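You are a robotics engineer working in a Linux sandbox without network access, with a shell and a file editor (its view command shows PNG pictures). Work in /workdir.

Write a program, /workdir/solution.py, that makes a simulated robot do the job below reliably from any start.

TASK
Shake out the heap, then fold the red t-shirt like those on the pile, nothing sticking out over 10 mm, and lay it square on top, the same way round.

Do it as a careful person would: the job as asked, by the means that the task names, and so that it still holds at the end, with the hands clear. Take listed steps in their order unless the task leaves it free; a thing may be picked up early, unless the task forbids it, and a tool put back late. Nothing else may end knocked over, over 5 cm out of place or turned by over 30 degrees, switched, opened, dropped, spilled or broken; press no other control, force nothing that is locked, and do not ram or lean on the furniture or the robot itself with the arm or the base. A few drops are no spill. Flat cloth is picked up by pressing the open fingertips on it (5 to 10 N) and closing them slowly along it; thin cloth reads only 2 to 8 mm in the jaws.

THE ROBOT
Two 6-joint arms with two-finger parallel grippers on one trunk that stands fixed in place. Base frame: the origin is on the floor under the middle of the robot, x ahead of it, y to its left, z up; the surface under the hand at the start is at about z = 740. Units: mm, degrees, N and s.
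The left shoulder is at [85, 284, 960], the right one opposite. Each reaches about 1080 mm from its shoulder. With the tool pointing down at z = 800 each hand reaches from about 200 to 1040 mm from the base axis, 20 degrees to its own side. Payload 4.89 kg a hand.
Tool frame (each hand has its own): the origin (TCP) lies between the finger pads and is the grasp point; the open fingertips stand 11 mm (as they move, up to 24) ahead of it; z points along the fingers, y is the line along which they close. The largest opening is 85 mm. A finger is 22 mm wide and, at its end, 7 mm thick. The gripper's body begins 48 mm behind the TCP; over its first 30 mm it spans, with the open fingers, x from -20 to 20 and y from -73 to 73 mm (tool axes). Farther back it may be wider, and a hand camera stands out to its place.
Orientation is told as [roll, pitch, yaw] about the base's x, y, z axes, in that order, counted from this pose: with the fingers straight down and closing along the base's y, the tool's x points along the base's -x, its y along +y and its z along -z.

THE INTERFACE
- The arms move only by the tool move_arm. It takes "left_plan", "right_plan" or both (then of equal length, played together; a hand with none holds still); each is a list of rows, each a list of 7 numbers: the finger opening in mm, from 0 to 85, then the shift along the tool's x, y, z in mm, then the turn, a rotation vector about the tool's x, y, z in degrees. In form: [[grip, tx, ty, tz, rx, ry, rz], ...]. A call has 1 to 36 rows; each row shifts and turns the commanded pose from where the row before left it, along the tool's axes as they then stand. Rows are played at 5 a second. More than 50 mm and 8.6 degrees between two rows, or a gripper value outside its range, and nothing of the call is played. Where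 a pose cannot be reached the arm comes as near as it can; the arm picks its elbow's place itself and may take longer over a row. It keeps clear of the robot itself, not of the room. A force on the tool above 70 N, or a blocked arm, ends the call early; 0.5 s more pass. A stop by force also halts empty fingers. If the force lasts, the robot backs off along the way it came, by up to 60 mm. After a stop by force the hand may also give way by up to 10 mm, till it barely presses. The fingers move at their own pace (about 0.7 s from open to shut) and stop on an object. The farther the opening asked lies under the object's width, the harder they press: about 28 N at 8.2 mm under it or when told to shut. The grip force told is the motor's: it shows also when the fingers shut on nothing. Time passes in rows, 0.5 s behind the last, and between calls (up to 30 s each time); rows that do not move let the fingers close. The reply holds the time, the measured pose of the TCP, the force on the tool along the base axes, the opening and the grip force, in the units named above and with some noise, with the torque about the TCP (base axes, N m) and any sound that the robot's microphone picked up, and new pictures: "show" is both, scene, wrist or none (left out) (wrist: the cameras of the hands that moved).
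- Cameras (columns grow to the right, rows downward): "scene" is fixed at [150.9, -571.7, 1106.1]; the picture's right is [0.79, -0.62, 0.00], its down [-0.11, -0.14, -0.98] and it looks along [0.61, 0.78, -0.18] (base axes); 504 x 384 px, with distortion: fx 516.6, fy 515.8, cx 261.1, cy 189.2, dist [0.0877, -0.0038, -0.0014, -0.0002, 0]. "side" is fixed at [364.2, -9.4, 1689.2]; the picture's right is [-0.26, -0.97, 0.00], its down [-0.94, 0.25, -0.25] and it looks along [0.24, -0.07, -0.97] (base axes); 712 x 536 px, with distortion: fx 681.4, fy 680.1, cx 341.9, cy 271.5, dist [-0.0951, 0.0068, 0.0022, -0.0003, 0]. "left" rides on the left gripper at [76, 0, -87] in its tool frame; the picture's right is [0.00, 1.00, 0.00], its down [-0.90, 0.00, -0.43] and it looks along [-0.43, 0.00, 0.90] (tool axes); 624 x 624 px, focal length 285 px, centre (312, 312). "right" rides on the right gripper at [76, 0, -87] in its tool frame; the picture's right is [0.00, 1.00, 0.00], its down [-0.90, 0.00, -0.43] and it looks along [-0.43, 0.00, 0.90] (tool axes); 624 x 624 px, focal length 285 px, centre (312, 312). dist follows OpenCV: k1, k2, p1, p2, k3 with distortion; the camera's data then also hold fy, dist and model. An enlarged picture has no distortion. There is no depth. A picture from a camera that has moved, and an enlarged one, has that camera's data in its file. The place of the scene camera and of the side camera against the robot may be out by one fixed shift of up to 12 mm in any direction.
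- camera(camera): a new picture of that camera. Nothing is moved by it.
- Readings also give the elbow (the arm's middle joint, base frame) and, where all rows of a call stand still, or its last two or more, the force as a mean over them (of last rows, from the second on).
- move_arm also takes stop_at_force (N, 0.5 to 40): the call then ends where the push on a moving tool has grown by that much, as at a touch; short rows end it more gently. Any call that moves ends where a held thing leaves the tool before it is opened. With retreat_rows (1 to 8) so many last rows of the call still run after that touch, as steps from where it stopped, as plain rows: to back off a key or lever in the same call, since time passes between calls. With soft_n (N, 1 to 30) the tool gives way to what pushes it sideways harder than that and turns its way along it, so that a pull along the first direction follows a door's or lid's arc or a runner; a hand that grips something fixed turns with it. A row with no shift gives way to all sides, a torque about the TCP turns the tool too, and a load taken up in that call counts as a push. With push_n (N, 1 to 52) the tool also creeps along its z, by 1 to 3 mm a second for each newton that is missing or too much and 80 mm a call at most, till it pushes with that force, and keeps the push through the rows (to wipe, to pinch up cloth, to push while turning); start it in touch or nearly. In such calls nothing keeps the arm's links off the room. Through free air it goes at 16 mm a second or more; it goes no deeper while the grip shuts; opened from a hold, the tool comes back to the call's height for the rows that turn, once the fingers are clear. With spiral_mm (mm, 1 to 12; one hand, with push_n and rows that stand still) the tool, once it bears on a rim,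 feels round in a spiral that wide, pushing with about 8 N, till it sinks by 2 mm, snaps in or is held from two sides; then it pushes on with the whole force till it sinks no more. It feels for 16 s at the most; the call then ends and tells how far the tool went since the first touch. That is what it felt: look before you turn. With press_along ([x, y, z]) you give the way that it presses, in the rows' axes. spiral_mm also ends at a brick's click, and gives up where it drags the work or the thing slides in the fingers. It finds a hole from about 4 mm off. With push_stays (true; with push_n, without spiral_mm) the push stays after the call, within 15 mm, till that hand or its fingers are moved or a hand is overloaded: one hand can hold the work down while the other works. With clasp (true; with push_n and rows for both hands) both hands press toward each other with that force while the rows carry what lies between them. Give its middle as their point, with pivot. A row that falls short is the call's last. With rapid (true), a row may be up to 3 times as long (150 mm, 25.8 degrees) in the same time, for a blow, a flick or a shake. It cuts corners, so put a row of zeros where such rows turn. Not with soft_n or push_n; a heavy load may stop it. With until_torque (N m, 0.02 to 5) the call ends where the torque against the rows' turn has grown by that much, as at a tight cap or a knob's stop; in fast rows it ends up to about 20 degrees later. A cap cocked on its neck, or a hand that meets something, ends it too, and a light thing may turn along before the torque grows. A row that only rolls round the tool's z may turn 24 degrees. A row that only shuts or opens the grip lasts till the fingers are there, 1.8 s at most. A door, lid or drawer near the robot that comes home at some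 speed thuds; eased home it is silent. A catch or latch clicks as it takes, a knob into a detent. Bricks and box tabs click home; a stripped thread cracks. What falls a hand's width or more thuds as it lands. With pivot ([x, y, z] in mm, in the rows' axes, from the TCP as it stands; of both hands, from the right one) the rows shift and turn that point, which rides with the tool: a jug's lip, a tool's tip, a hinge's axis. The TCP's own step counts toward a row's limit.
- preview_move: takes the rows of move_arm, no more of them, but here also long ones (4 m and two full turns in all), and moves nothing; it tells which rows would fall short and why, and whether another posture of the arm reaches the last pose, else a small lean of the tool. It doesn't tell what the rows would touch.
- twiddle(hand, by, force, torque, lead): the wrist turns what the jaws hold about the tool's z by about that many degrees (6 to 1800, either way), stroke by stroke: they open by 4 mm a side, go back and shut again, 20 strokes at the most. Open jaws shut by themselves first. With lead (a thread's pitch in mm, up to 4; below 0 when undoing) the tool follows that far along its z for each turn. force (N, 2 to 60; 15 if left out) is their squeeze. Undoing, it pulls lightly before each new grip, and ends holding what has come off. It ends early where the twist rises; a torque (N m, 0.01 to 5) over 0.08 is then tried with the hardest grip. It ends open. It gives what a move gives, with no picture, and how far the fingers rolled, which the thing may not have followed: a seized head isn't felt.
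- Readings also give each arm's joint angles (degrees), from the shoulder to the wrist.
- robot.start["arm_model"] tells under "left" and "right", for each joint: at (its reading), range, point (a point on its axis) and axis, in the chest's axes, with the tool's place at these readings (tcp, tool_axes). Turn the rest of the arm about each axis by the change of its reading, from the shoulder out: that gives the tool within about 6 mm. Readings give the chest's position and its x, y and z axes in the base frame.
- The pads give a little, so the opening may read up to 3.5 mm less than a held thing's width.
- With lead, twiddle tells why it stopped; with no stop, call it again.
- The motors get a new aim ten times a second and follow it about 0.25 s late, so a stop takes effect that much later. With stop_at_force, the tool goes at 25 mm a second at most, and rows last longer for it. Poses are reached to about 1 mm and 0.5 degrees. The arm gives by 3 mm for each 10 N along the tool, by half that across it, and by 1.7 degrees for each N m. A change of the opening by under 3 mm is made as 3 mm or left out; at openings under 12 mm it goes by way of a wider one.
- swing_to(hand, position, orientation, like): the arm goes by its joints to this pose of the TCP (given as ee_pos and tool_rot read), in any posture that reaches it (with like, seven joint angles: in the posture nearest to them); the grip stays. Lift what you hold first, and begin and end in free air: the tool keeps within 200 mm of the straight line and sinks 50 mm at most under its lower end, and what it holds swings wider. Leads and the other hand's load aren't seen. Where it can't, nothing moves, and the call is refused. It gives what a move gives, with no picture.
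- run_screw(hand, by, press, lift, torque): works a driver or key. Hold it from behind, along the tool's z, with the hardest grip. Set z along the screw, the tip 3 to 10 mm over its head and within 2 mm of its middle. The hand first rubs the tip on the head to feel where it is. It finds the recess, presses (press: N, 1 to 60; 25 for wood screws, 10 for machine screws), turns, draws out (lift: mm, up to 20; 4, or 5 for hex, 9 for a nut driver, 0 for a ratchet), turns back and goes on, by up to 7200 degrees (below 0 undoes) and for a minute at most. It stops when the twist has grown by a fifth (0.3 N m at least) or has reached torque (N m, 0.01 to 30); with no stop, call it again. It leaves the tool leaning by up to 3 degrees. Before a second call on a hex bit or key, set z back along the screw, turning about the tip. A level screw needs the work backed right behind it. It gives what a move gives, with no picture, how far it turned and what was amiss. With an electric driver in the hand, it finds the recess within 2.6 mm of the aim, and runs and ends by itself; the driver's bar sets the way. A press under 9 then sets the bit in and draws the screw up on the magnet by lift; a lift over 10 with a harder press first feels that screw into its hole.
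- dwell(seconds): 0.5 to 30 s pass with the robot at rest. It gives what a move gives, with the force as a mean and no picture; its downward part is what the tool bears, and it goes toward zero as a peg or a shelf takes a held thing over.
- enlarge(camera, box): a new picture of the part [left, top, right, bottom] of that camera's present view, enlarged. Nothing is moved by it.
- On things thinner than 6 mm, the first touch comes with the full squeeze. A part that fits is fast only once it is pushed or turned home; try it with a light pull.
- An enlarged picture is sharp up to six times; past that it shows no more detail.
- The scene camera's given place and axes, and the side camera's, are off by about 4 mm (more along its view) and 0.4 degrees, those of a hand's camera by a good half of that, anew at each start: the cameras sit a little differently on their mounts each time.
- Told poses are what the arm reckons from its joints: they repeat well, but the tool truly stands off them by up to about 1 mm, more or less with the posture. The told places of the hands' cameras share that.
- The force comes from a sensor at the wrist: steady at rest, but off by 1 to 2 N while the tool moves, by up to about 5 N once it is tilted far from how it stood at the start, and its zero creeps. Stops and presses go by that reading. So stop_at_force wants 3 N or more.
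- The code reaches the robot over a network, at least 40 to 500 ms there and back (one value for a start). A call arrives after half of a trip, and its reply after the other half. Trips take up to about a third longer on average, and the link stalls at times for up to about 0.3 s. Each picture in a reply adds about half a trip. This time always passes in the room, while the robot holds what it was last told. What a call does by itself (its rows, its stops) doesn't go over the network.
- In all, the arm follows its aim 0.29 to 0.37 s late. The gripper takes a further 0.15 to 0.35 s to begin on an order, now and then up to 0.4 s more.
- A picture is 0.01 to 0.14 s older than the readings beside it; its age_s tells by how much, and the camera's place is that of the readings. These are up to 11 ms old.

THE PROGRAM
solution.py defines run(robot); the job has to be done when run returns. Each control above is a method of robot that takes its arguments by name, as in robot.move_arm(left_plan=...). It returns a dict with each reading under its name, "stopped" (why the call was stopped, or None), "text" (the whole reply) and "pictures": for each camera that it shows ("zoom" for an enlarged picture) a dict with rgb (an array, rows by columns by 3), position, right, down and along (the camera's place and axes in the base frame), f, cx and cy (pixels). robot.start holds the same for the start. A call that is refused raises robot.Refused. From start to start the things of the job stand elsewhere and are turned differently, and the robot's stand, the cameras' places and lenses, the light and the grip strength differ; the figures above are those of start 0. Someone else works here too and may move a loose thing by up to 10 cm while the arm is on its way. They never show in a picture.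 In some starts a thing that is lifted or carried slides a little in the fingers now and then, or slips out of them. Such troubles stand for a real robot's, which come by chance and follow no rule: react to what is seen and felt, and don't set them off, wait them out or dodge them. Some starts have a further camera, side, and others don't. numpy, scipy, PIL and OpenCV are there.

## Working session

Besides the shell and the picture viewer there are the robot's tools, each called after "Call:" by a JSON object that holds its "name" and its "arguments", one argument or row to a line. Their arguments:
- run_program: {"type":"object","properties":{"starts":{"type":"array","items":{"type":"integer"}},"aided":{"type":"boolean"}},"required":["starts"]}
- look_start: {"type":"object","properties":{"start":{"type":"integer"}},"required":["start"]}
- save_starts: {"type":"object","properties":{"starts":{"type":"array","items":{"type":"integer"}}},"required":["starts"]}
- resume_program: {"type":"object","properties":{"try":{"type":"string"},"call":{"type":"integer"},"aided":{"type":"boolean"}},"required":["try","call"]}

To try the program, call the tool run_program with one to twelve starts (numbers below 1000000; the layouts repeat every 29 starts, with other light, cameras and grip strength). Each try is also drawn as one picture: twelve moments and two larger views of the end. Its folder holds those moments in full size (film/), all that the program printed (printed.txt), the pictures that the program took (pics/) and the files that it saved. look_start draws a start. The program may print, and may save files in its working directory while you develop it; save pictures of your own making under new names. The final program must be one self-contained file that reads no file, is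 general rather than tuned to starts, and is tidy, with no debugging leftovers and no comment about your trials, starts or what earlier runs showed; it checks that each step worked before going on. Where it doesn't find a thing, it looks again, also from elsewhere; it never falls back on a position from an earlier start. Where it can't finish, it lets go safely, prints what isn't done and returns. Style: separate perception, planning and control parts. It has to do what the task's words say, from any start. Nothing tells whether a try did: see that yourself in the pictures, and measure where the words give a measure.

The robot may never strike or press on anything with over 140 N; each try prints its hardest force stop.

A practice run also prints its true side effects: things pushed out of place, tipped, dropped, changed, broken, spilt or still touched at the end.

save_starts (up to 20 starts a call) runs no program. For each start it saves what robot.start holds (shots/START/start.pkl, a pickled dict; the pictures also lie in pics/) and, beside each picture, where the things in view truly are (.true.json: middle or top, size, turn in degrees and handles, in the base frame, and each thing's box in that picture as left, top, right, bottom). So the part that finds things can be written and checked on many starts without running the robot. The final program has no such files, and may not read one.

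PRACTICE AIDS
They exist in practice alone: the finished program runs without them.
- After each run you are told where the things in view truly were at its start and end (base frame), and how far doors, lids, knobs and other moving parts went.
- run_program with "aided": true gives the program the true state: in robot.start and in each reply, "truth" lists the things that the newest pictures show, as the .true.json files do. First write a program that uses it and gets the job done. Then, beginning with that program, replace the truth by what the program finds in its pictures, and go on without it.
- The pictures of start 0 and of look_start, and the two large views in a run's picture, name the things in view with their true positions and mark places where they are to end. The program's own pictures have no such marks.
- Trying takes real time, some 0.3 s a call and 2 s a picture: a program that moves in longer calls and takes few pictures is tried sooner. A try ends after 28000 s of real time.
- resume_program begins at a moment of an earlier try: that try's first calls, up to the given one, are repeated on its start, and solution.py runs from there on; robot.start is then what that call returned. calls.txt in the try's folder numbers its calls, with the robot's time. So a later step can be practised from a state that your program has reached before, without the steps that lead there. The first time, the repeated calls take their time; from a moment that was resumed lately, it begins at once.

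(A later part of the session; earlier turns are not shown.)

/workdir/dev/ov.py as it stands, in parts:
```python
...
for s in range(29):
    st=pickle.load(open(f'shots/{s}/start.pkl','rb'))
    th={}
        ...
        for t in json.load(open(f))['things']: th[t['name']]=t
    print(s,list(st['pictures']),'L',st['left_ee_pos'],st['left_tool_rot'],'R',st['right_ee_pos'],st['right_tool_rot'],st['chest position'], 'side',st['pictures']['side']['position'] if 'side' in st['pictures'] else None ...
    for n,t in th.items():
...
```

View /workdir/dev/ov_side0.png

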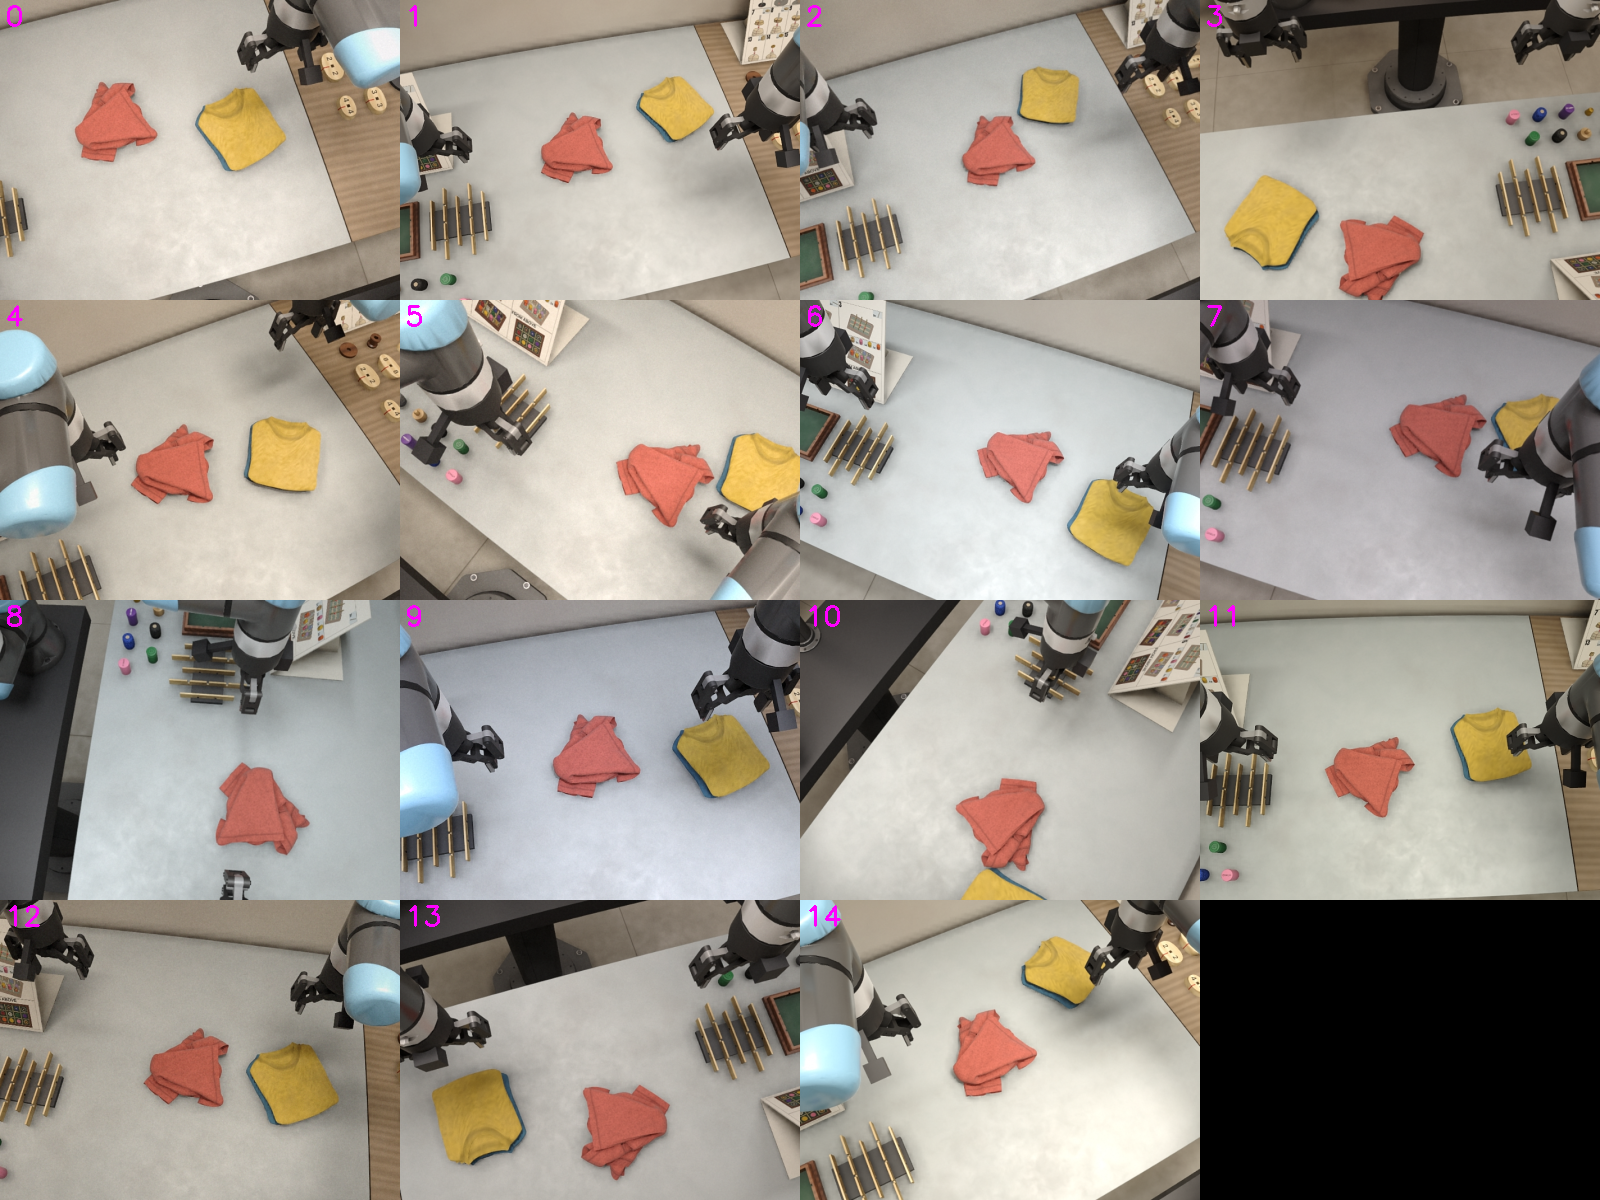

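View /workdir/dev/ov_side1.png

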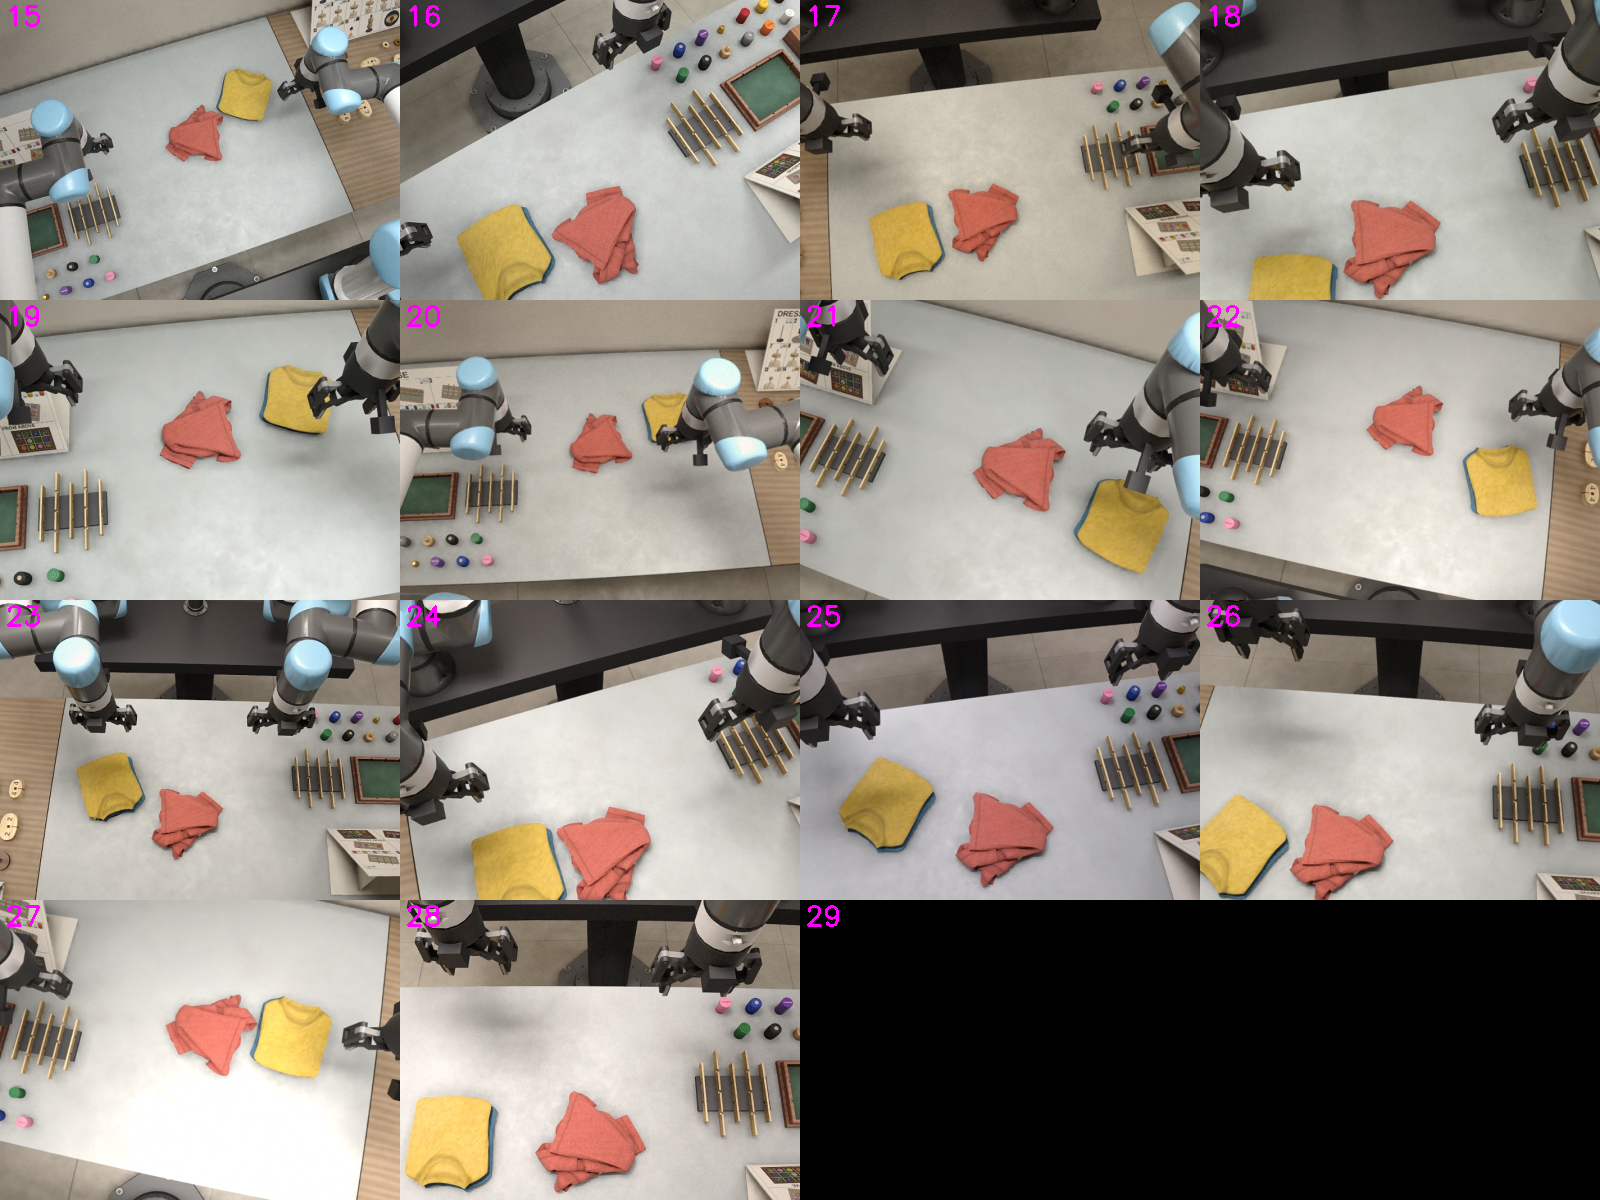

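View /workdir/dev/ov_scene0.png

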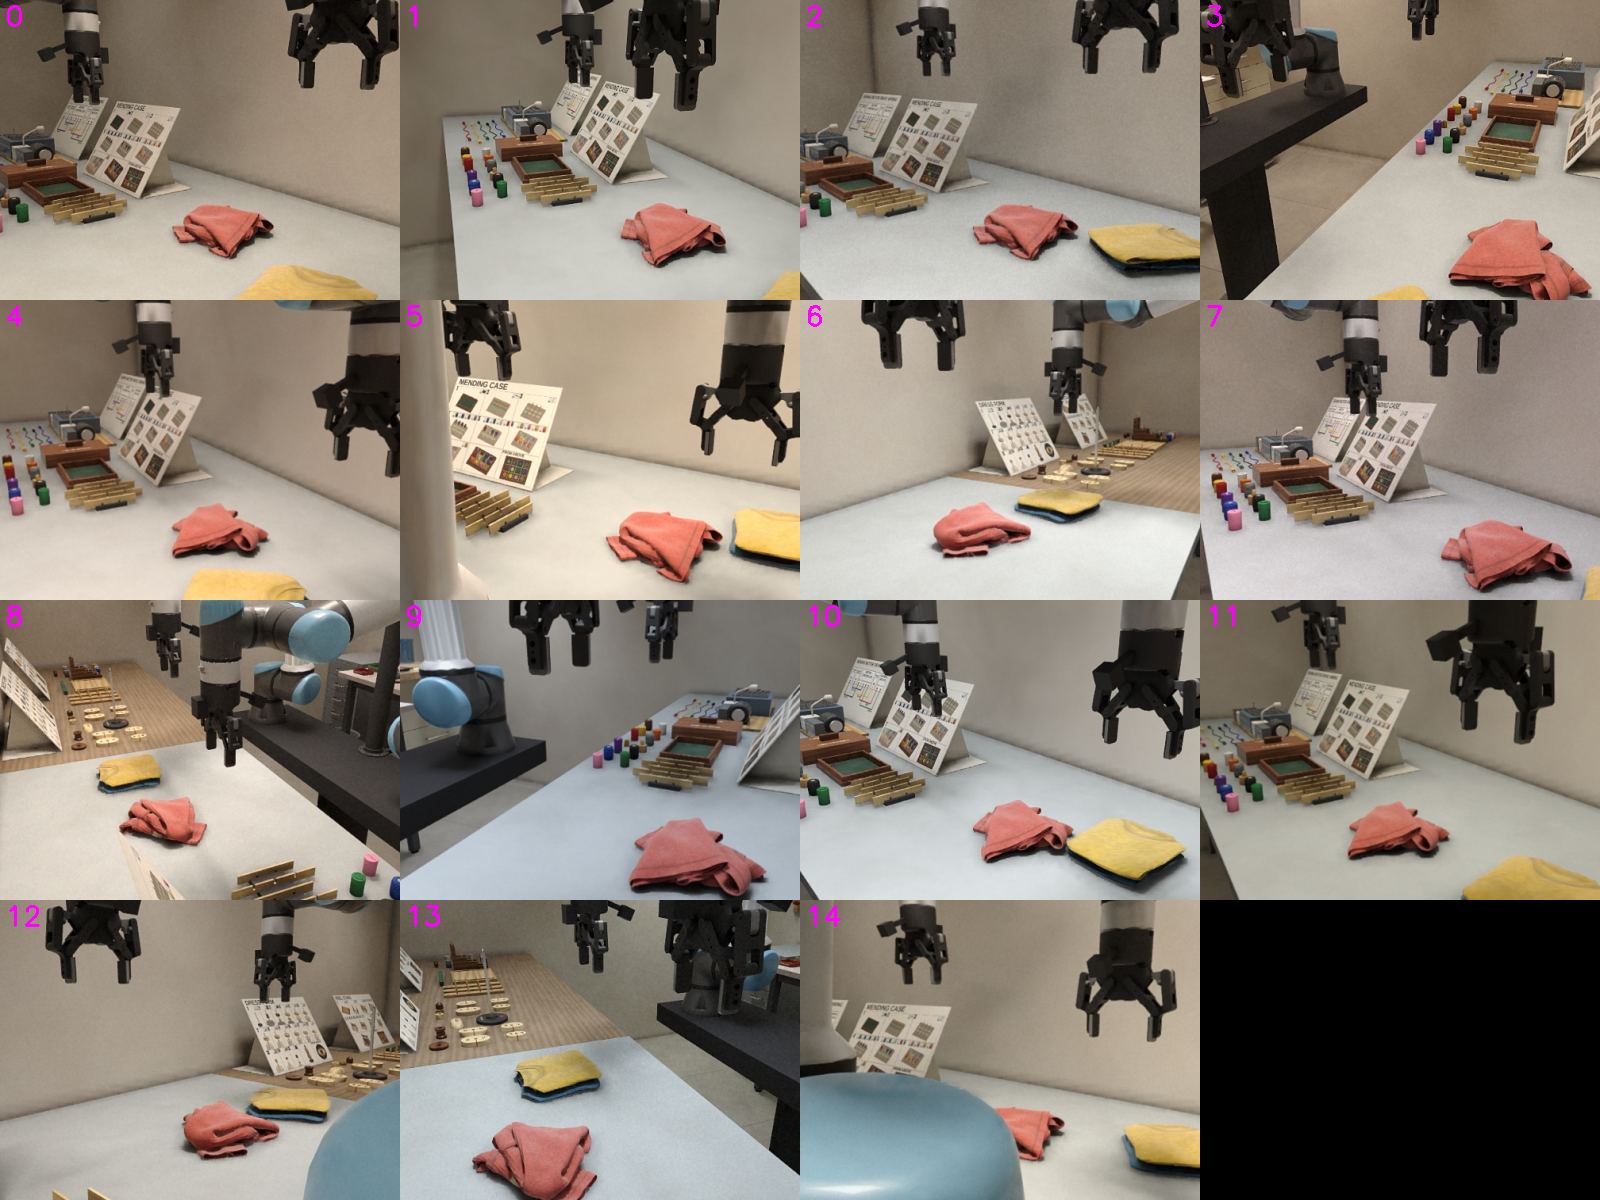

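```bash
cd /workdir; cat > dev/cam.py <<'E'
import numpy as np, cv2
def project(p, P):
    P=np.asarray(P,float); d=P-np.asarray(p['position'])
    z=d@np.asarray(p['along']); x=d@np.asarray(p['right'])/z; y=d@np.asarray(p['down'])/z
    if p.get('dist') is not None:
        k1,k2,p1,p2,k3=p['dist']; r2=x*x+y*y; g=1+k1*r2+k2*r2*r2+k3*r2**3
        x,y=x*g+2*p1*x*y+p2*(r2+2*x*x), y*g+p1*(r2+2*y*y)+2*p2*x*y
    return np.stack([p['f']*x+p['cx'], p.get('fy',p['f'])*y+p['cy']],-1), z
def ortho(p, z, x0,x1,y0,y1, res=1.0):
    # rows: x decreasing downward; cols: y decreasing rightward
    xs=np.arange(x1,x0,-res); ys=np.arange(y1,y0,-res)
    X,Y=np.meshgrid(xs,ys,indexing='ij')
    uv,d=project(p,np.stack([X,Y,np.full_like(X,z)],-1))
    uv[d<=0]=-10
    return cv2.remap(p['rgb'],uv[...,0].astype('f4'),uv[...,1].astype('f4'),cv2.INTER_CUBIC)
def load(path):
    import json
    p=json.load(open(path.replace('.png','.json'))); p['rgb']=cv2.imread(path)[...,::-1].copy(); return p
E
cat > dev/t1.py <<'E'
import sys; sys.path.insert(0,'dev')
from cam import *
import pickle,json,glob
ims=[]
for s in [0,13,18,28]:
    st=pickle.load(open(f'shots/{s}/start.pkl','rb'))
    th={t['name']:t for t in json.load(open(f'shots/{s}/pics/000_side.true.json'))['things']}
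    t=th['patched red t-shirt']; c=t['centre']; print(t)
    im=ortho(st['pictures']['side'],760,c[0]-150,c[0]+150,c[1]-150,c[1]+150,0.5)
    for i,q in enumerate(t['own_corners']+[t['neck']]):
        u=(int((c[1]+150-q[1])*2),int((c[0]+150-q[0])*2)); cv2.circle(im,u,5,(0,0,255),2); cv2.putText(im,str(i),u,0,0.8,(0,0,255),2)
    ims.append(im)
cv2.imwrite('dev/a.png',np.vstack([np.hstack(ims[:2]),np.hstack(ims[2:])])[...,::-1])
E
python3 dev/t1.py
```

```text
{'name': 'patched red t-shirt', 'centre': [722.0, 109.0, 763.0], 'corners': [[646.0, 19.0, 744.0], [805.0, 31.0, 763.0], [838.0, 118.0, 753.0], [649.0, 205.0, 745.0]], 'top_z': 800.0, 'own_corners': [[643.0, 63.0, 742.0], [728.0, 29.0, 755.0], [802.0, 42.0, 751.0], [658.0, 195.0, 741.0]], 'lies_open': 0.24, 'neck': [835.0, 109.0, 755.0], 'box': [133, 145, 281, 289]}
{'name': 'patched red t-shirt', 'centre': [723.0, 85.0, 763.0], 'corners': [[613.0, 28.0, 754.0], [760.0, -23.0, 764.0], [826.0, 57.0, 743.0], [705.0, 204.0, 745.0]], 'top_z': 800.0, 'own_corners': [[632.0, 82.0, 742.0], [691.0, 11.0, 755.0], [762.0, -12.0, 751.0], [708.0, 191.0, 741.0]], 'lies_open': 0.24, 'neck': [823.0, 32.0, 755.0], 'box': [322, 330, 481, 501]}
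{'name': 'patched red t-shirt', 'centre': [600.0, -18.0, 763.0], 'corners': [[492.0, -80.0, 754.0], [641.0, -123.0, 763.0], [703.0, -40.0, 743.0], [575.0, 101.0, 745.0]], 'top_z': 800.0, 'own_corners': [[509.0, -25.0, 742.0], [571.0, -93.0, 755.0], [643.0, -112.0, 751.0], [579.0, 88.0, 741.0]], 'lies_open': 0.24, 'neck': [701.0, -66.0, 755.0], 'box': [254, 357, 429, 534]}
{'name': 'patched red t-shirt', 'centre': [761.0, -69.0, 763.0], 'corners': [[645.0, -90.0, 744.0], [776.0, -181.0, 763.0], [857.0, -135.0, 753.0], [766.0, 52.0, 745.0]], 'top_z': 800.0, 'own_corners': [[671.0, -54.0, 742.0], [715.0, -134.0, 755.0], [780.0, -171.0, 751.0], [767.0, 39.0, 741.0]], 'lies_open': 0.24, 'neck': [848.0, -140.0, 755.0], 'box': [239, 341, 438, 523]}
```

View /workdir/dev/a.png

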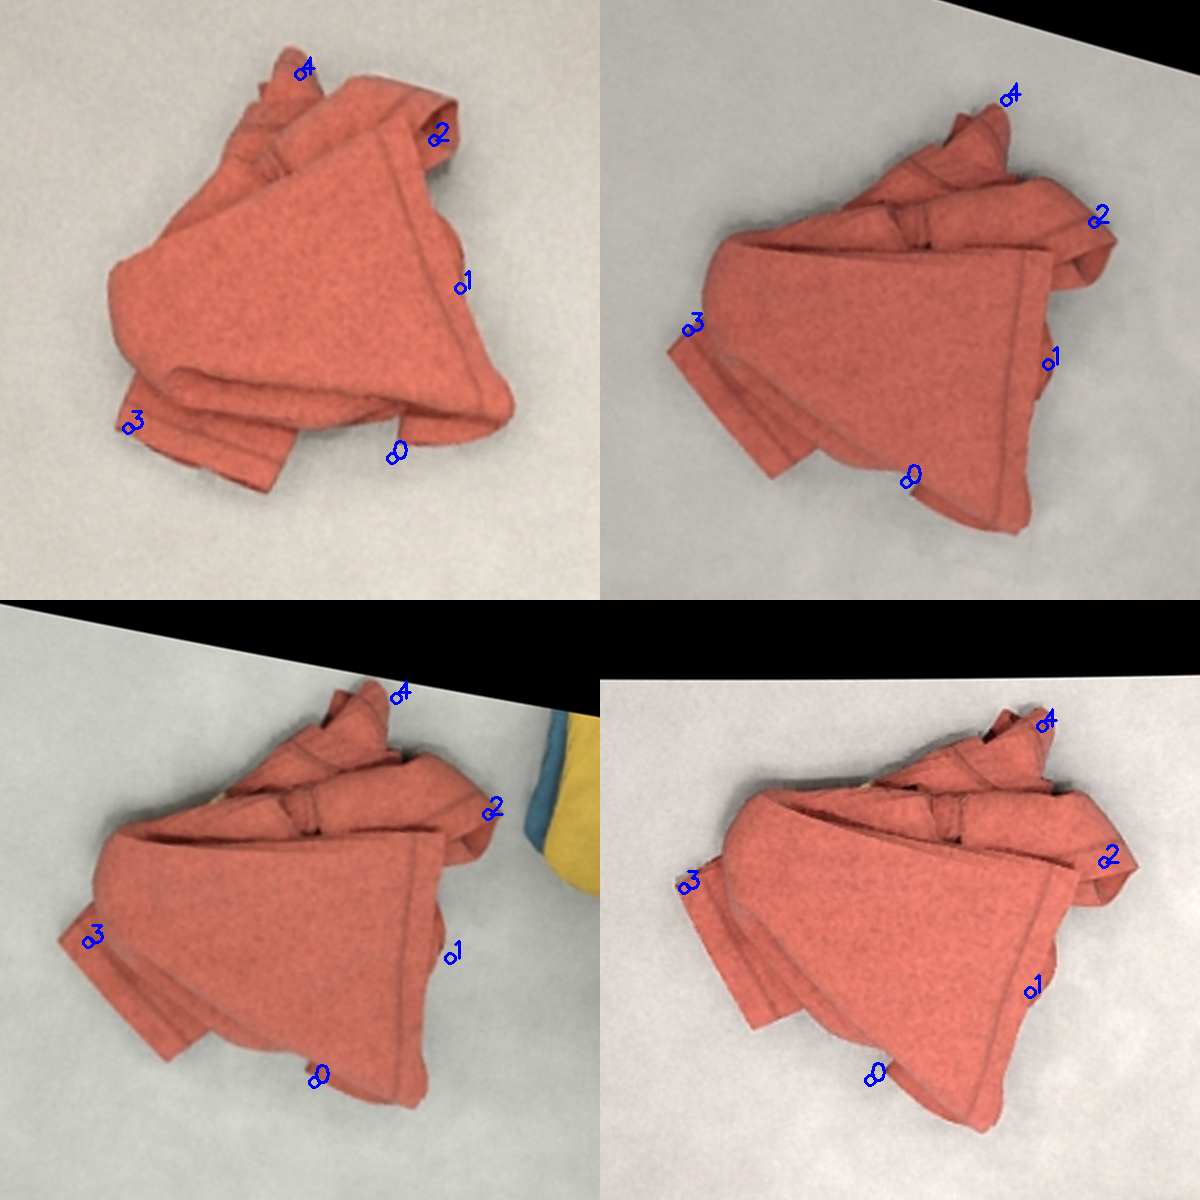

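```bash
cd /workdir; cat > dev/lib.py <<'E'
import numpy as np, cv2, time
from scipy.spatial.transform import Rotation as Rot
R0=np.diag([-1.,1.,-1.])
def rpy(r=0,p=0,y=0): return Rot.from_euler('xyz',[r,p,y],degrees=True).as_matrix()@R0
def to_rpy(R): return Rot.from_matrix(R@R0).as_euler('xyz',degrees=True)
H=('left','right')
class Arms:
    def __init__(s,robot):
        s.robot=robot; s.r=robot.start; s.truth={}
        s.grip={h:(85. if s.r[h+'_width']>80 else (0. if s.r[h+'_width']<12 else s.r[h+'_width'])) for h in H}
        s.note(s.r)
    def note(s,r):
        if 'left_ee_pos' in r: s.r=r
        tr=r.get('truth')
        if tr:
            for t in (tr['things'] if isinstance(tr,dict) else tr): s.truth[t['name']]=t
        return r
    def pose(s,h): return np.array(s.r[h+'_ee_pos'],float), rpy(*s.r[h+'_tool_rot'])
    def rows(s,h,poses):
        p,R=s.pose(h); out=[]
        for q,Q,g in poses:
            out.append([float(g),*(R.T@(q-p)),*Rot.from_matrix(R.T@Q).as_rotvec(degrees=True)]); p,R=q,Q
        return [[float(v) for v in r] for r in out]
    def play(s,paths,show=None,**kw):
        n=max(len(v) for v in paths.values())
        for i in range(0,n,36):
            a={h+'_plan':s.rows(h,v[i:i+36]) for h,v in paths.items()}
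            if show and i+36>=n: a['show']=show
            t=time.time()
            r=s.note(s.robot.move_arm(**a,**kw))
            for h,v in paths.items(): s.grip[h]=v[i:i+36][-1][2]
            print('move',n,kw,'t',r['t'],'real %.1f'%(time.time()-t),'stop',r['stopped'],*[(h,r[h+'_ee_pos'],r[h+'_tool_rot'],r[h+'_width'],r[h+'_force']) for h in paths])
            if r['stopped']: break
        return r
    def go(s,step=45,turn=8,n=None,show=None,hold=0,**kw):
        """left=(pos,R,grip) or list of these"""
        tg={h:kw.pop(h) for h in H if h in kw}
        tg={h:(v if isinstance(v,list) else [v]) for h,v in tg.items()}
        cur={h:(*s.pose(h),s.grip[h]) for h in tg}; paths={h:[] for h in tg}
        for k in range(max(len(v) for v in tg.values())):
            nx={}
            for h in tg:
                w=tg[h][min(k,len(tg[h])-1)]; w=tuple(w)+(None,)*(3-len(w))
                nx[h]=tuple(c if x is None else (np.array(x,float) if i<2 else x) for i,(c,x) in enumerate(zip(cur[h],w)))
            m=max(1,*[int(np.ceil(max(np.linalg.norm(nx[h][0]-cur[h][0])/step,np.degrees(Rot.from_matrix(cur[h][1].T@nx[h][1]).magnitude())/turn))) for h in tg])
            if n: m=max(m,n)
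            for h in tg:
                rv=Rot.from_matrix(cur[h][1].T@nx[h][1]).as_rotvec()
                for i in range(1,m+1):
                    f=i/m; paths[h].append((cur[h][0]+f*(nx[h][0]-cur[h][0]),cur[h][1]@Rot.from_rotvec(rv*f).as_matrix(),nx[h][2]))
            cur=nx
        for h in tg: paths[h]+= [paths[h][-1]]*hold
        return s.play(paths,show=show,**kw)
    def cam(s,c):
        r=s.note(s.robot.camera(camera=c)); return r['pictures'][c]
    def shirt(s):
        t=s.truth['patched red t-shirt']; print('SHIRT',{k:t[k] for k in t if k not in('name','box')}); return t
E
cat > dev/mk.sh <<'E'
#!/bin/bash
cd /workdir; cat dev/lib.py "$1" > solution.py
E
chmod +x dev/mk.sh
cat > dev/e1.py <<'E'

def run(robot):
    A=Arms(robot); t=A.shirt(); c=np.array(t['centre']); pile=np.array(A.truth['folded yellow t-shirt']['centre'])
    r=A.go(left=([c[0]-40,c[1],950],rpy(0,15,0),85),right=([pile[0]-40,pile[1]-20,920],rpy(0,15,0),85),show='wrist')
    print(r['text']); print(r.keys())
    A.go(left=([c[0],c[1],830],rpy(0,0,0),60),right=([500,-350,1000],rpy(0,0,0),85))
    r=A.go(left=([c[0],c[1],740],),step=10,stop_at_force=5,show='both')
    print(r['text'])
    p,R=A.pose('left')
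    r=A.play({'left':[(p,R,g) for g in (50,40,30,20,10,0,0,0)]},push_n=7,show='both')
    print(r['text'])
    r=A.go(left=([c[0],c[1],900],),show='both'); A.shirt()
    r=A.go(left=([650,100,1250],),right=([600,-300,1000],rpy(70,0,0)),show='both'); A.shirt()
    print(r['text'])
    A.cam('side')
E
dev/mk.sh dev/e1.py
```

```text
(no output)
```

Call:
{"name": "run_program", "arguments": {
  "starts": [0],
  "aided": true
}}

```text
start 0: the program ran to its end; ended at 18 s after 7 calls; force stops 0; side effects: mended tee is still touched; picture: runs/003_start0/film.png
truly, at the start (base frame, mm): patched red t-shirt middle [722.0, 109.0, 763.0], its own corners (two of the hem, then the upper outer ends) [[643.0, 63.0, 742.0], [728.0, 29.0, 755.0], [802.0, 42.0, 751.0], [658.0, 195.0, 741.0]], the middle of its top edge [835.0, 109.0, 755.0], 24% lying open; short divider middle [545.0, 383.0, 757.0], turned -180.0 degrees; long divider middle [545.0, 418.0, 757.0], turned -180.0 degrees; short divider middle [545.0, 453.0, 757.0], turned -180.0 degrees; divider holder middle [545.0, 453.0, 746.0], turned -90.0 degrees; long divider middle [545.0, 488.0, 757.0], turned -180.0 degrees; folded yellow t-shirt middle [618.0, -203.0, 770.0], turned -73.0 degrees; short divider middle [545.0, 523.0, 757.0], turned -180.0 degrees; green button tube middle [398.0, 487.0, 762.0], turned -90.0 degrees; folded blue t-shirt middle [621.0, -193.0, 750.0], turned -76.0 degrees; pink chalk shaker middle [332.0, 450.0, 760.0], turned -90.0 degrees; blue darning wool middle [332.0, 525.0, 761.0], turned -90.0 degrees; number four slice middle [605.0, -500.0, 749.0], turned -180.0 degrees
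truly, at the end (base frame, mm): patched red t-shirt middle [652.0, 99.0, 1147.0], its own corners (two of the hem, then the upper outer ends) [[643.0, 26.0, 1090.0], [656.0, 81.0, 1163.0], [698.0, 48.0, 1151.0], [614.0, 102.0, 941.0]], the middle of its top edge [738.0, 114.0, 1138.0], 15% lying open; folded yellow t-shirt middle [618.0, -203.0, 770.0], turned -73.0 degrees; folded blue t-shirt middle [621.0, -193.0, 750.0], turned -76.0 degrees; number four slice middle [605.0, -500.0, 749.0], turned -180.0 degrees; number two slice middle [725.0, -501.0, 749.0], turned -180.0 degrees; number three slice middle [605.0, -586.0, 749.0], turned -180.0 degrees; hem plate middle [828.0, -510.0, 744.0], turned 90.0 degrees; turned stem middle [820.0, -595.0, 756.0], turned 90.0 degrees
_tool_rot: [0.0, -0.4, 0.3]
left_force: [-0.9, -1.0, 7.9]
left_mean force: [-0.85, 0.18, 8.05]
left_ft_torque: [0.04, -0.05, 0.01]
left_width: 10.4
left_finger_force: 25.0
left_joint angles: [14.6, 45.8, 0.0, 81.1, 127.4, 90.1, 14.9]
left_elbow: [353.0, 336.0, 1256.1]
right_ee_pos: [498.8, -349.1, 999.5]
right_tool_rot: [0.0, -0.1, 0.1]
right_force: [-0.5, -0.2, -0.1]
right_mean force: [-0.24, -0.28, -0.09]
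right_ft_torque: [0.04, -0.05, -0.01]
right_width: 85.3
right_finger_force: 0.0
right_joint angles: [-8.4, -5.6, 0.0, 116.8, 111.3, 90.0, -8.5]
right_elbow: [20.1, -407.2, 1383.0]
left joints allow a turn about the tool's z of: [190.0, -160.0]
chest position: [-0.2, -0.1, 959.9]
chest axes: [[1.0, 0.0, 0.0002], [0.0, 1.0, 0.0], [-0.0002, 0.0, 1.0]]
move 3 {} t 14.4 real 20.3 stop None ('left', [722.1, 109.0, 896.0], [0.3, 0.0, -0.1], 9.7, [0.3, -0.3, -0.6])
SHIRT {'centre': [722.0, 107.0, 810.0], 'corners': [[617.0, 131.0, 748.0], [775.0, 41.0, 813.0], [826.0, 121.0, 746.0], [656.0, 203.0, 744.0]], 'top_z': 897.0, 'own_corners': [[703.0, 20.0, 745.0], [727.0, 89.0, 810.0], [769.0, 55.0, 799.0], [664.0, 192.0, 741.0]], 'lies_open': 0.18, 'neck': [821.0, 119.0, 797.0]}
move 9 {} t 17.4 real 32.2 stop None ('left', [649.9, 101.1, 1250.3], [0.3, 0.0, -0.1], 9.7, [0.2, 0.3, -0.5]) ('right', [600.6, -300.3, 1000.3], [70.1, 0.0, 0.1], 85.3, [-1.6, -1.1, -1.7])
SHIRT {'centre': [652.0, 99.0, 1147.0], 'corners': [[557.0, 75.0, 1005.0], [705.0, 34.0, 1165.0], [745.0, 131.0, 1090.0], [634.0, 169.0, 1173.0]], 'top_z': 1251.0, 'own_corners': [[643.0, 23.0, 1091.0], [655.0, 80.0, 1164.0], [697.0, 48.0, 1151.0], [614.0, 106.0, 941.0]], 'lies_open': 0.15, 'neck': [738.0, 113.0, 1139.0]}
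t: 17.4
left_ee_pos: [649.9, 101.1, 1250.3]
left_tool_rot: [0.3, 0.0, -0.1]
left_force: [0.2, 0.3, -0.5]
left_ft_torque: [-0.04, 0.04, 0.0]
left_width: 9.7
left_finger_force: 23.6
left_joint angles: [17.0, 27.8, 0.0, 38.7, 66.4, 90.3, 16.8]
left_elbow: [248.2, 355.1, 1335.9]
right_ee_pos: [600.6, -300.3, 1000.3]
right_tool_rot: [70.1, 0.0, 0.1]
right_force: [-1.6, -1.1, -1.7]
right_ft_torque: [0.26, -0.13, -0.22]
right_width: 85.3
right_finger_force: 0.0
right_joint angles: [-25.4, 18.6, 0.0, 102.7, 71.4, 31.9, -54.4]
right_elbow: [186.0, -472.0, 1363.0]
left joints allow a turn about the tool's z of: [190.0, -150.0]
right joints allow a turn about the tool's z of: [230.0, -120.0]
chest position: [-0.0, -0.1, 959.9]
chest axes: [[1.0, 0.0001, 0.0], [-0.0001, 1.0, 0.0], [0.0, 0.0, 1.0]]
```

```bash
cd /workdir; ls runs/003_start0 runs/003_start0/*/; cat runs/003_start0/calls.txt | cut -c1-200; grep -E "^move|dict_keys" runs/003_start0/printed.txt
```

```text
runs/003_start0:
calls.txt
film
film.png
pics
printed.txt
solution.py

runs/003_start0/film/:
00_0s.png
01_0s.png
02_8s.png
03_8s.png
04_13s.png
05_13s.png
06_14s.png
07_14s.png
08_17s.png
09_17s.png
10_18s.png
11_18s.png

runs/003_start0/pics/:
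000_left.json
000_left.png
000_right.json
000_right.png
000_scene.json
000_scene.png
000_side.json
000_side.png
001_left.json
001_left.png
001_right.json
001_right.png
003_left.json
003_left.png
003_scene.json
003_scene.png
004_left.json
004_left.png
004_scene.json
004_scene.png
005_left.json
005_left.png
005_scene.json
005_scene.png
006_left.json
006_left.png
006_right.json
006_right.png
006_scene.json
006_scene.png
007_side.json
007_side.png
1 2.5 s move_arm
2 4.3 s move_arm
3 7.7 s move_arm
4 12.8 s move_arm
5 14.4 s move_arm
6 17.4 s move_arm
7 17.8 s camera
move 8 {} t 2.5 real 4.2 stop None ('left', [682.3, 108.7, 949.8], [-0.1, 15.0, -0.1], 85.3, [-1.5, 0.5, 0.0]) ('right', [578.1, -223.0, 920.0], [0.1, 15.1, 0.0], 85.3, [0.2, 0.1, 1.2])
dict_keys(['stopped', 'text', 't', 'left_ee_pos', 'left_tool_rot', 'left_force', 'left_ft_torque', 'left_width', 'left_finger_force', 'left_joint angles', 'left_elbow', 'right_ee_pos', 'right_tool_rot', 'right_force', 'right_ft_torque', 'right_width', 'right_finger_force', 'right_joint angles', 'right_elbow', "left joints allow a turn about the tool's z of", "right joints allow a turn about the tool's z of", 'chest position', 'chest axes', 'truth', 'pictures'])
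move 4 {} t 4.3 real 2.0 stop None ('left', [721.2, 109.2, 830.4], [-0.2, 0.2, -0.2], 60.3, [0.1, -0.2, 0.6]) ('right', [498.9, -349.2, 999.5], [0.2, -0.3, 0.1], 85.3, [0.0, -0.2, -0.2])
move 10 {'stop_at_force': 5} t 7.7 real 22.0 stop stopped in row 8 (left hand): the force on the tool changed by as much as was asked; the commanded pose now lies on the row's line, as far along as the tool got ('left', [723.0, 109.9, 776.2], [0.0, -0.1, -0.1], 60.3, [-0.3, 0.4, 3.4])
move 8 {'push_n': 7} t 12.8 real 69.2 stop None ('left', [722.6, 109.2, 779.3], [0.0, -0.4, 0.3], 10.4, [-0.9, -1.0, 7.9])
move 3 {} t 14.4 real 20.3 stop None ('left', [722.1, 109.0, 896.0], [0.3, 0.0, -0.1], 9.7, [0.3, -0.3, -0.6])
move 9 {} t 17.4 real 32.2 stop None ('left', [649.9, 101.1, 1250.3], [0.3, 0.0, -0.1], 9.7, [0.2, 0.3, -0.5]) ('right', [600.6, -300.3, 1000.3], [70.1, 0.0, 0.1], 85.3, [-1.6, -1.1, -1.7])
```

View /workdir/runs/003_start0/film.png

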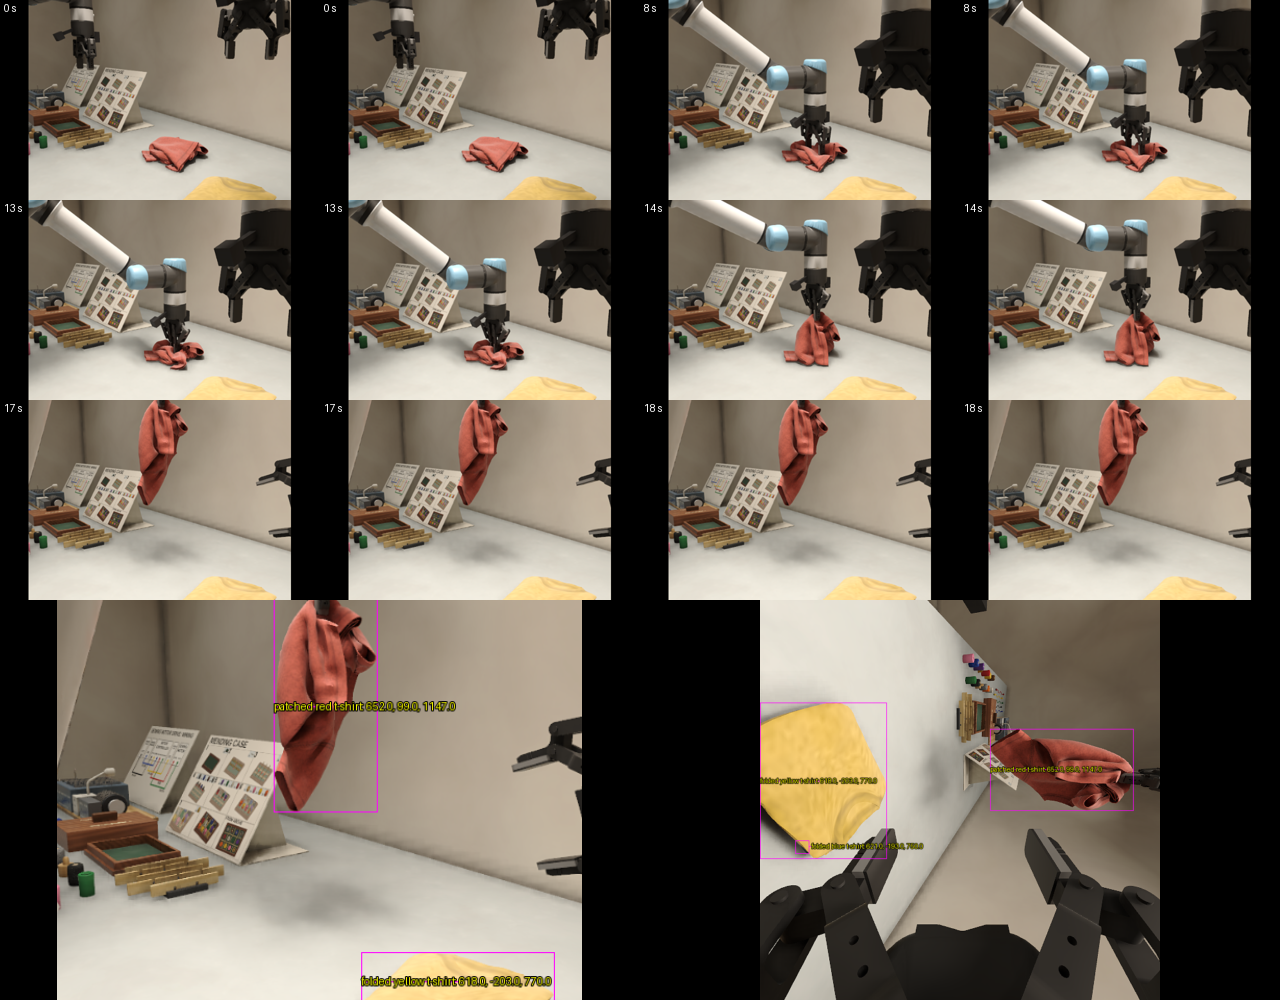

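```bash
cd /workdir; which gcc g++ cc clang tcc rustc go; python3 -c "import numba" ; python3 -c "import torch"; python3 -c "import sklearn";python3 -c "import matplotlib"; python3 -c "import skimage"; cat > dev/mont.py <<'E'
import sys,cv2,numpy as np
out=sys.argv[1]; cols=int(sys.argv[2]); size=int(sys.argv[3]); ims=[]
for f in sys.argv[4:]:
    im=cv2.imread(f); k=size/max(im.shape[:2]); im=cv2.resize(im,None,fx=k,fy=k,interpolation=cv2.INTER_AREA if k<1 else cv2.INTER_CUBIC)
    cv2.putText(im,f.split('/')[-1][:-4] if len(set(x.split('/')[1] for x in sys.argv[4:]))==1 else f.split('/')[1]+' '+f.split('/')[-1][:-4],(4,16),0,0.5,(255,0,255),1); ims.append(im)
h=max(i.shape[0] for i in ims); w=max(i.shape[1] for i in ims)
rows=(len(ims)+cols-1)//cols; M=np.zeros((rows*h,cols*w,3),np.uint8)
for k,im in enumerate(ims): M[k//cols*h:k//cols*h+im.shape[0],k%cols*w:k%cols*w+im.shape[1]]=im
cv2.imwrite(out,M)
E
R=runs/003_start0/pics; python3 dev/mont.py dev/a.png 2 624 $R/001_left.png $R/001_right.png $R/003_left.png $R/004_left.png
```

```text
which: no gcc in (/usr/local/sbin:/usr/local/bin:/usr/sbin:/usr/bin:/sbin:/bin)
which: no g++ in (/usr/local/sbin:/usr/local/bin:/usr/sbin:/usr/bin:/sbin:/bin)
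which: no cc in (/usr/local/sbin:/usr/local/bin:/usr/sbin:/usr/bin:/sbin:/bin)
which: no clang in (/usr/local/sbin:/usr/local/bin:/usr/sbin:/usr/bin:/sbin:/bin)
which: no tcc in (/usr/local/sbin:/usr/local/bin:/usr/sbin:/usr/bin:/sbin:/bin)
which: no rustc in (/usr/local/sbin:/usr/local/bin:/usr/sbin:/usr/bin:/sbin:/bin)
which: no go in (/usr/local/sbin:/usr/local/bin:/usr/sbin:/usr/bin:/sbin:/bin)
Traceback (most recent call last):
  File "<string>", line 1, in <module>
    import numba
ModuleNotFoundError: No module named 'numba'
Traceback (most recent call last):
  File "<string>", line 1, in <module>
    import torch
ModuleNotFoundError: No module named 'torch'
Traceback (most recent call last):
  File "<string>", line 1, in <module>
    import sklearn
ModuleNotFoundError: No module named 'sklearn'
Traceback (most recent call last):
  File "<string>", line 1, in <module>
    import matplotlib
ModuleNotFoundError: No module named 'matplotlib'
Traceback (most recent call last):
  File "<string>", line 1, in <module>
    import skimage
ModuleNotFoundError: No module named 'skimage'
```

View /workdir/dev/a.png

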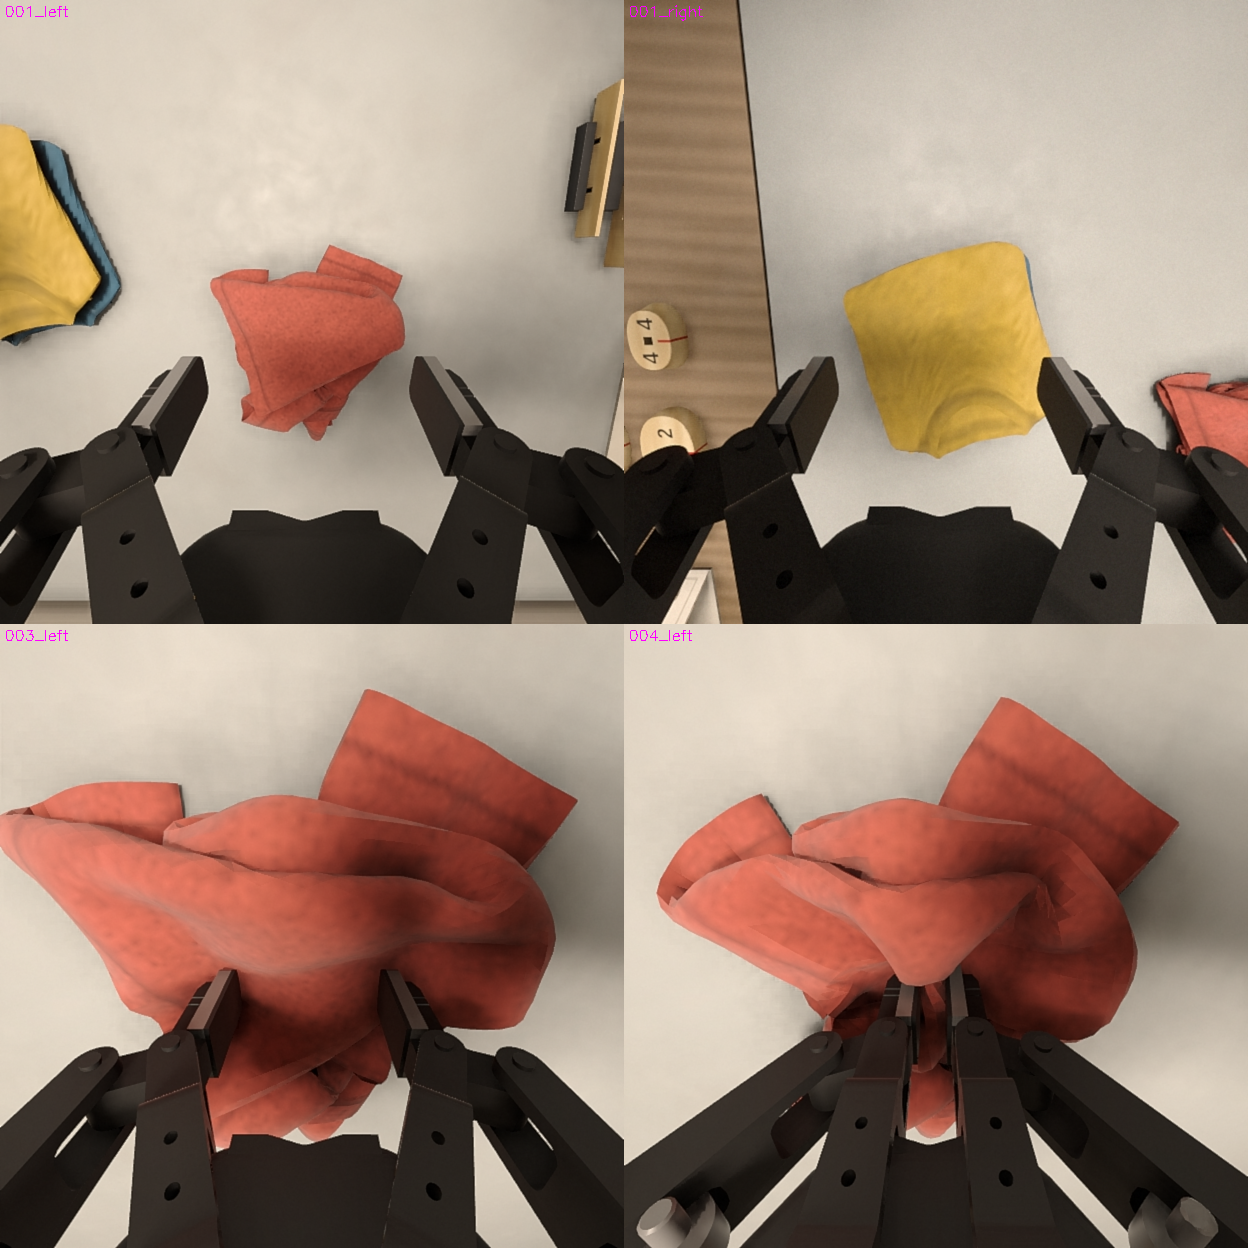

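```bash
cd /workdir; cat > dev/starts.py <<'E'
import pickle
print({s:pickle.load(open(f'shots/{s}/start.pkl','rb'))['left_ee_pos'][:2] for s in range(29)})
E
echo "STARTS=$(python3 dev/starts.py)" >> dev/lib.py
cat >> dev/lib.py <<'E'
def which(robot):
    p=np.array(robot.start['left_ee_pos'][:2]); return min(STARTS,key=lambda s:np.linalg.norm(p-STARTS[s]))
def ang(v): return np.degrees(np.arctan2(v[1],v[0]))
def unit(v): v=np.array(v,float); return v/np.linalg.norm(v)
def close_yaw(d,near=0):
    y=ang(d)-90
    return (y-near+90)%180-90+near
def pinch(A,h,xy,yaw,w=40,force=6,z0=775,rows=(25,12,0,0),show=None):
    R=rpy(0,0,yaw)
    A.go(**{h:[([xy[0],xy[1],850],R,w),([xy[0],xy[1],z0],R,w)]})
    A.go(**{h:([xy[0],xy[1],752],)},step=6,stop_at_force=4,show=show)
    p,R=A.pose(h)
    return A.play({h:[(p,R,g) for g in rows]},push_n=force,show=show)
E
cat > dev/e2.py <<'E'

def run(robot):
    A=Arms(robot); t=A.shirt(); c=np.array(t['centre']); s=which(robot); oc=np.array(t['own_corners'])
    print('WALL',time.time())
    ref=oc[3,:2]-oc[0,:2]; a=np.radians(ang(ref)-ang([15,132])); M=np.array([[np.cos(a),-np.sin(a)],[np.sin(a),np.cos(a)]])
    loc=lambda p: c[:2]+M@(np.array(p)-[722,109])
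    if s in (0,9):
        xy=loc([647,160]); d=M@[0.42,0.9] if s==0 else M@[0.9,-0.42]
    else:
        xy=loc([655,35]); d=M@[1,0.]
    A.go(right=([500,-350,1000],rpy(0,0,0),85))
    pinch(A,'left',xy,close_yaw(d),show='wrist')
    y0=c[1]
    A.go(left=[([xy[0],xy[1],950],),([620,y0,1340],)],right=([620,y0-420,1050],rpy(70,0,0)),show='both',hold=3); A.shirt()
    if s in (9,19):
        p,R=A.pose('left')
        A.play({'left':[(p+[0,0,z],R,0) for z in (100,100,-20,-20,100,100,-20,-20,0,0,0)]},rapid=True)
        A.cam('right'); A.shirt()
    A.go(left=[([400,y0,1250],),([850,y0,850],)],right=([560,y0-200,1100],rpy(20,15,0)),show='both'); A.shirt()
    A.cam('side')
    print('WALL',time.time())
E
dev/mk.sh dev/e2.py
```

```text
(no output)
```

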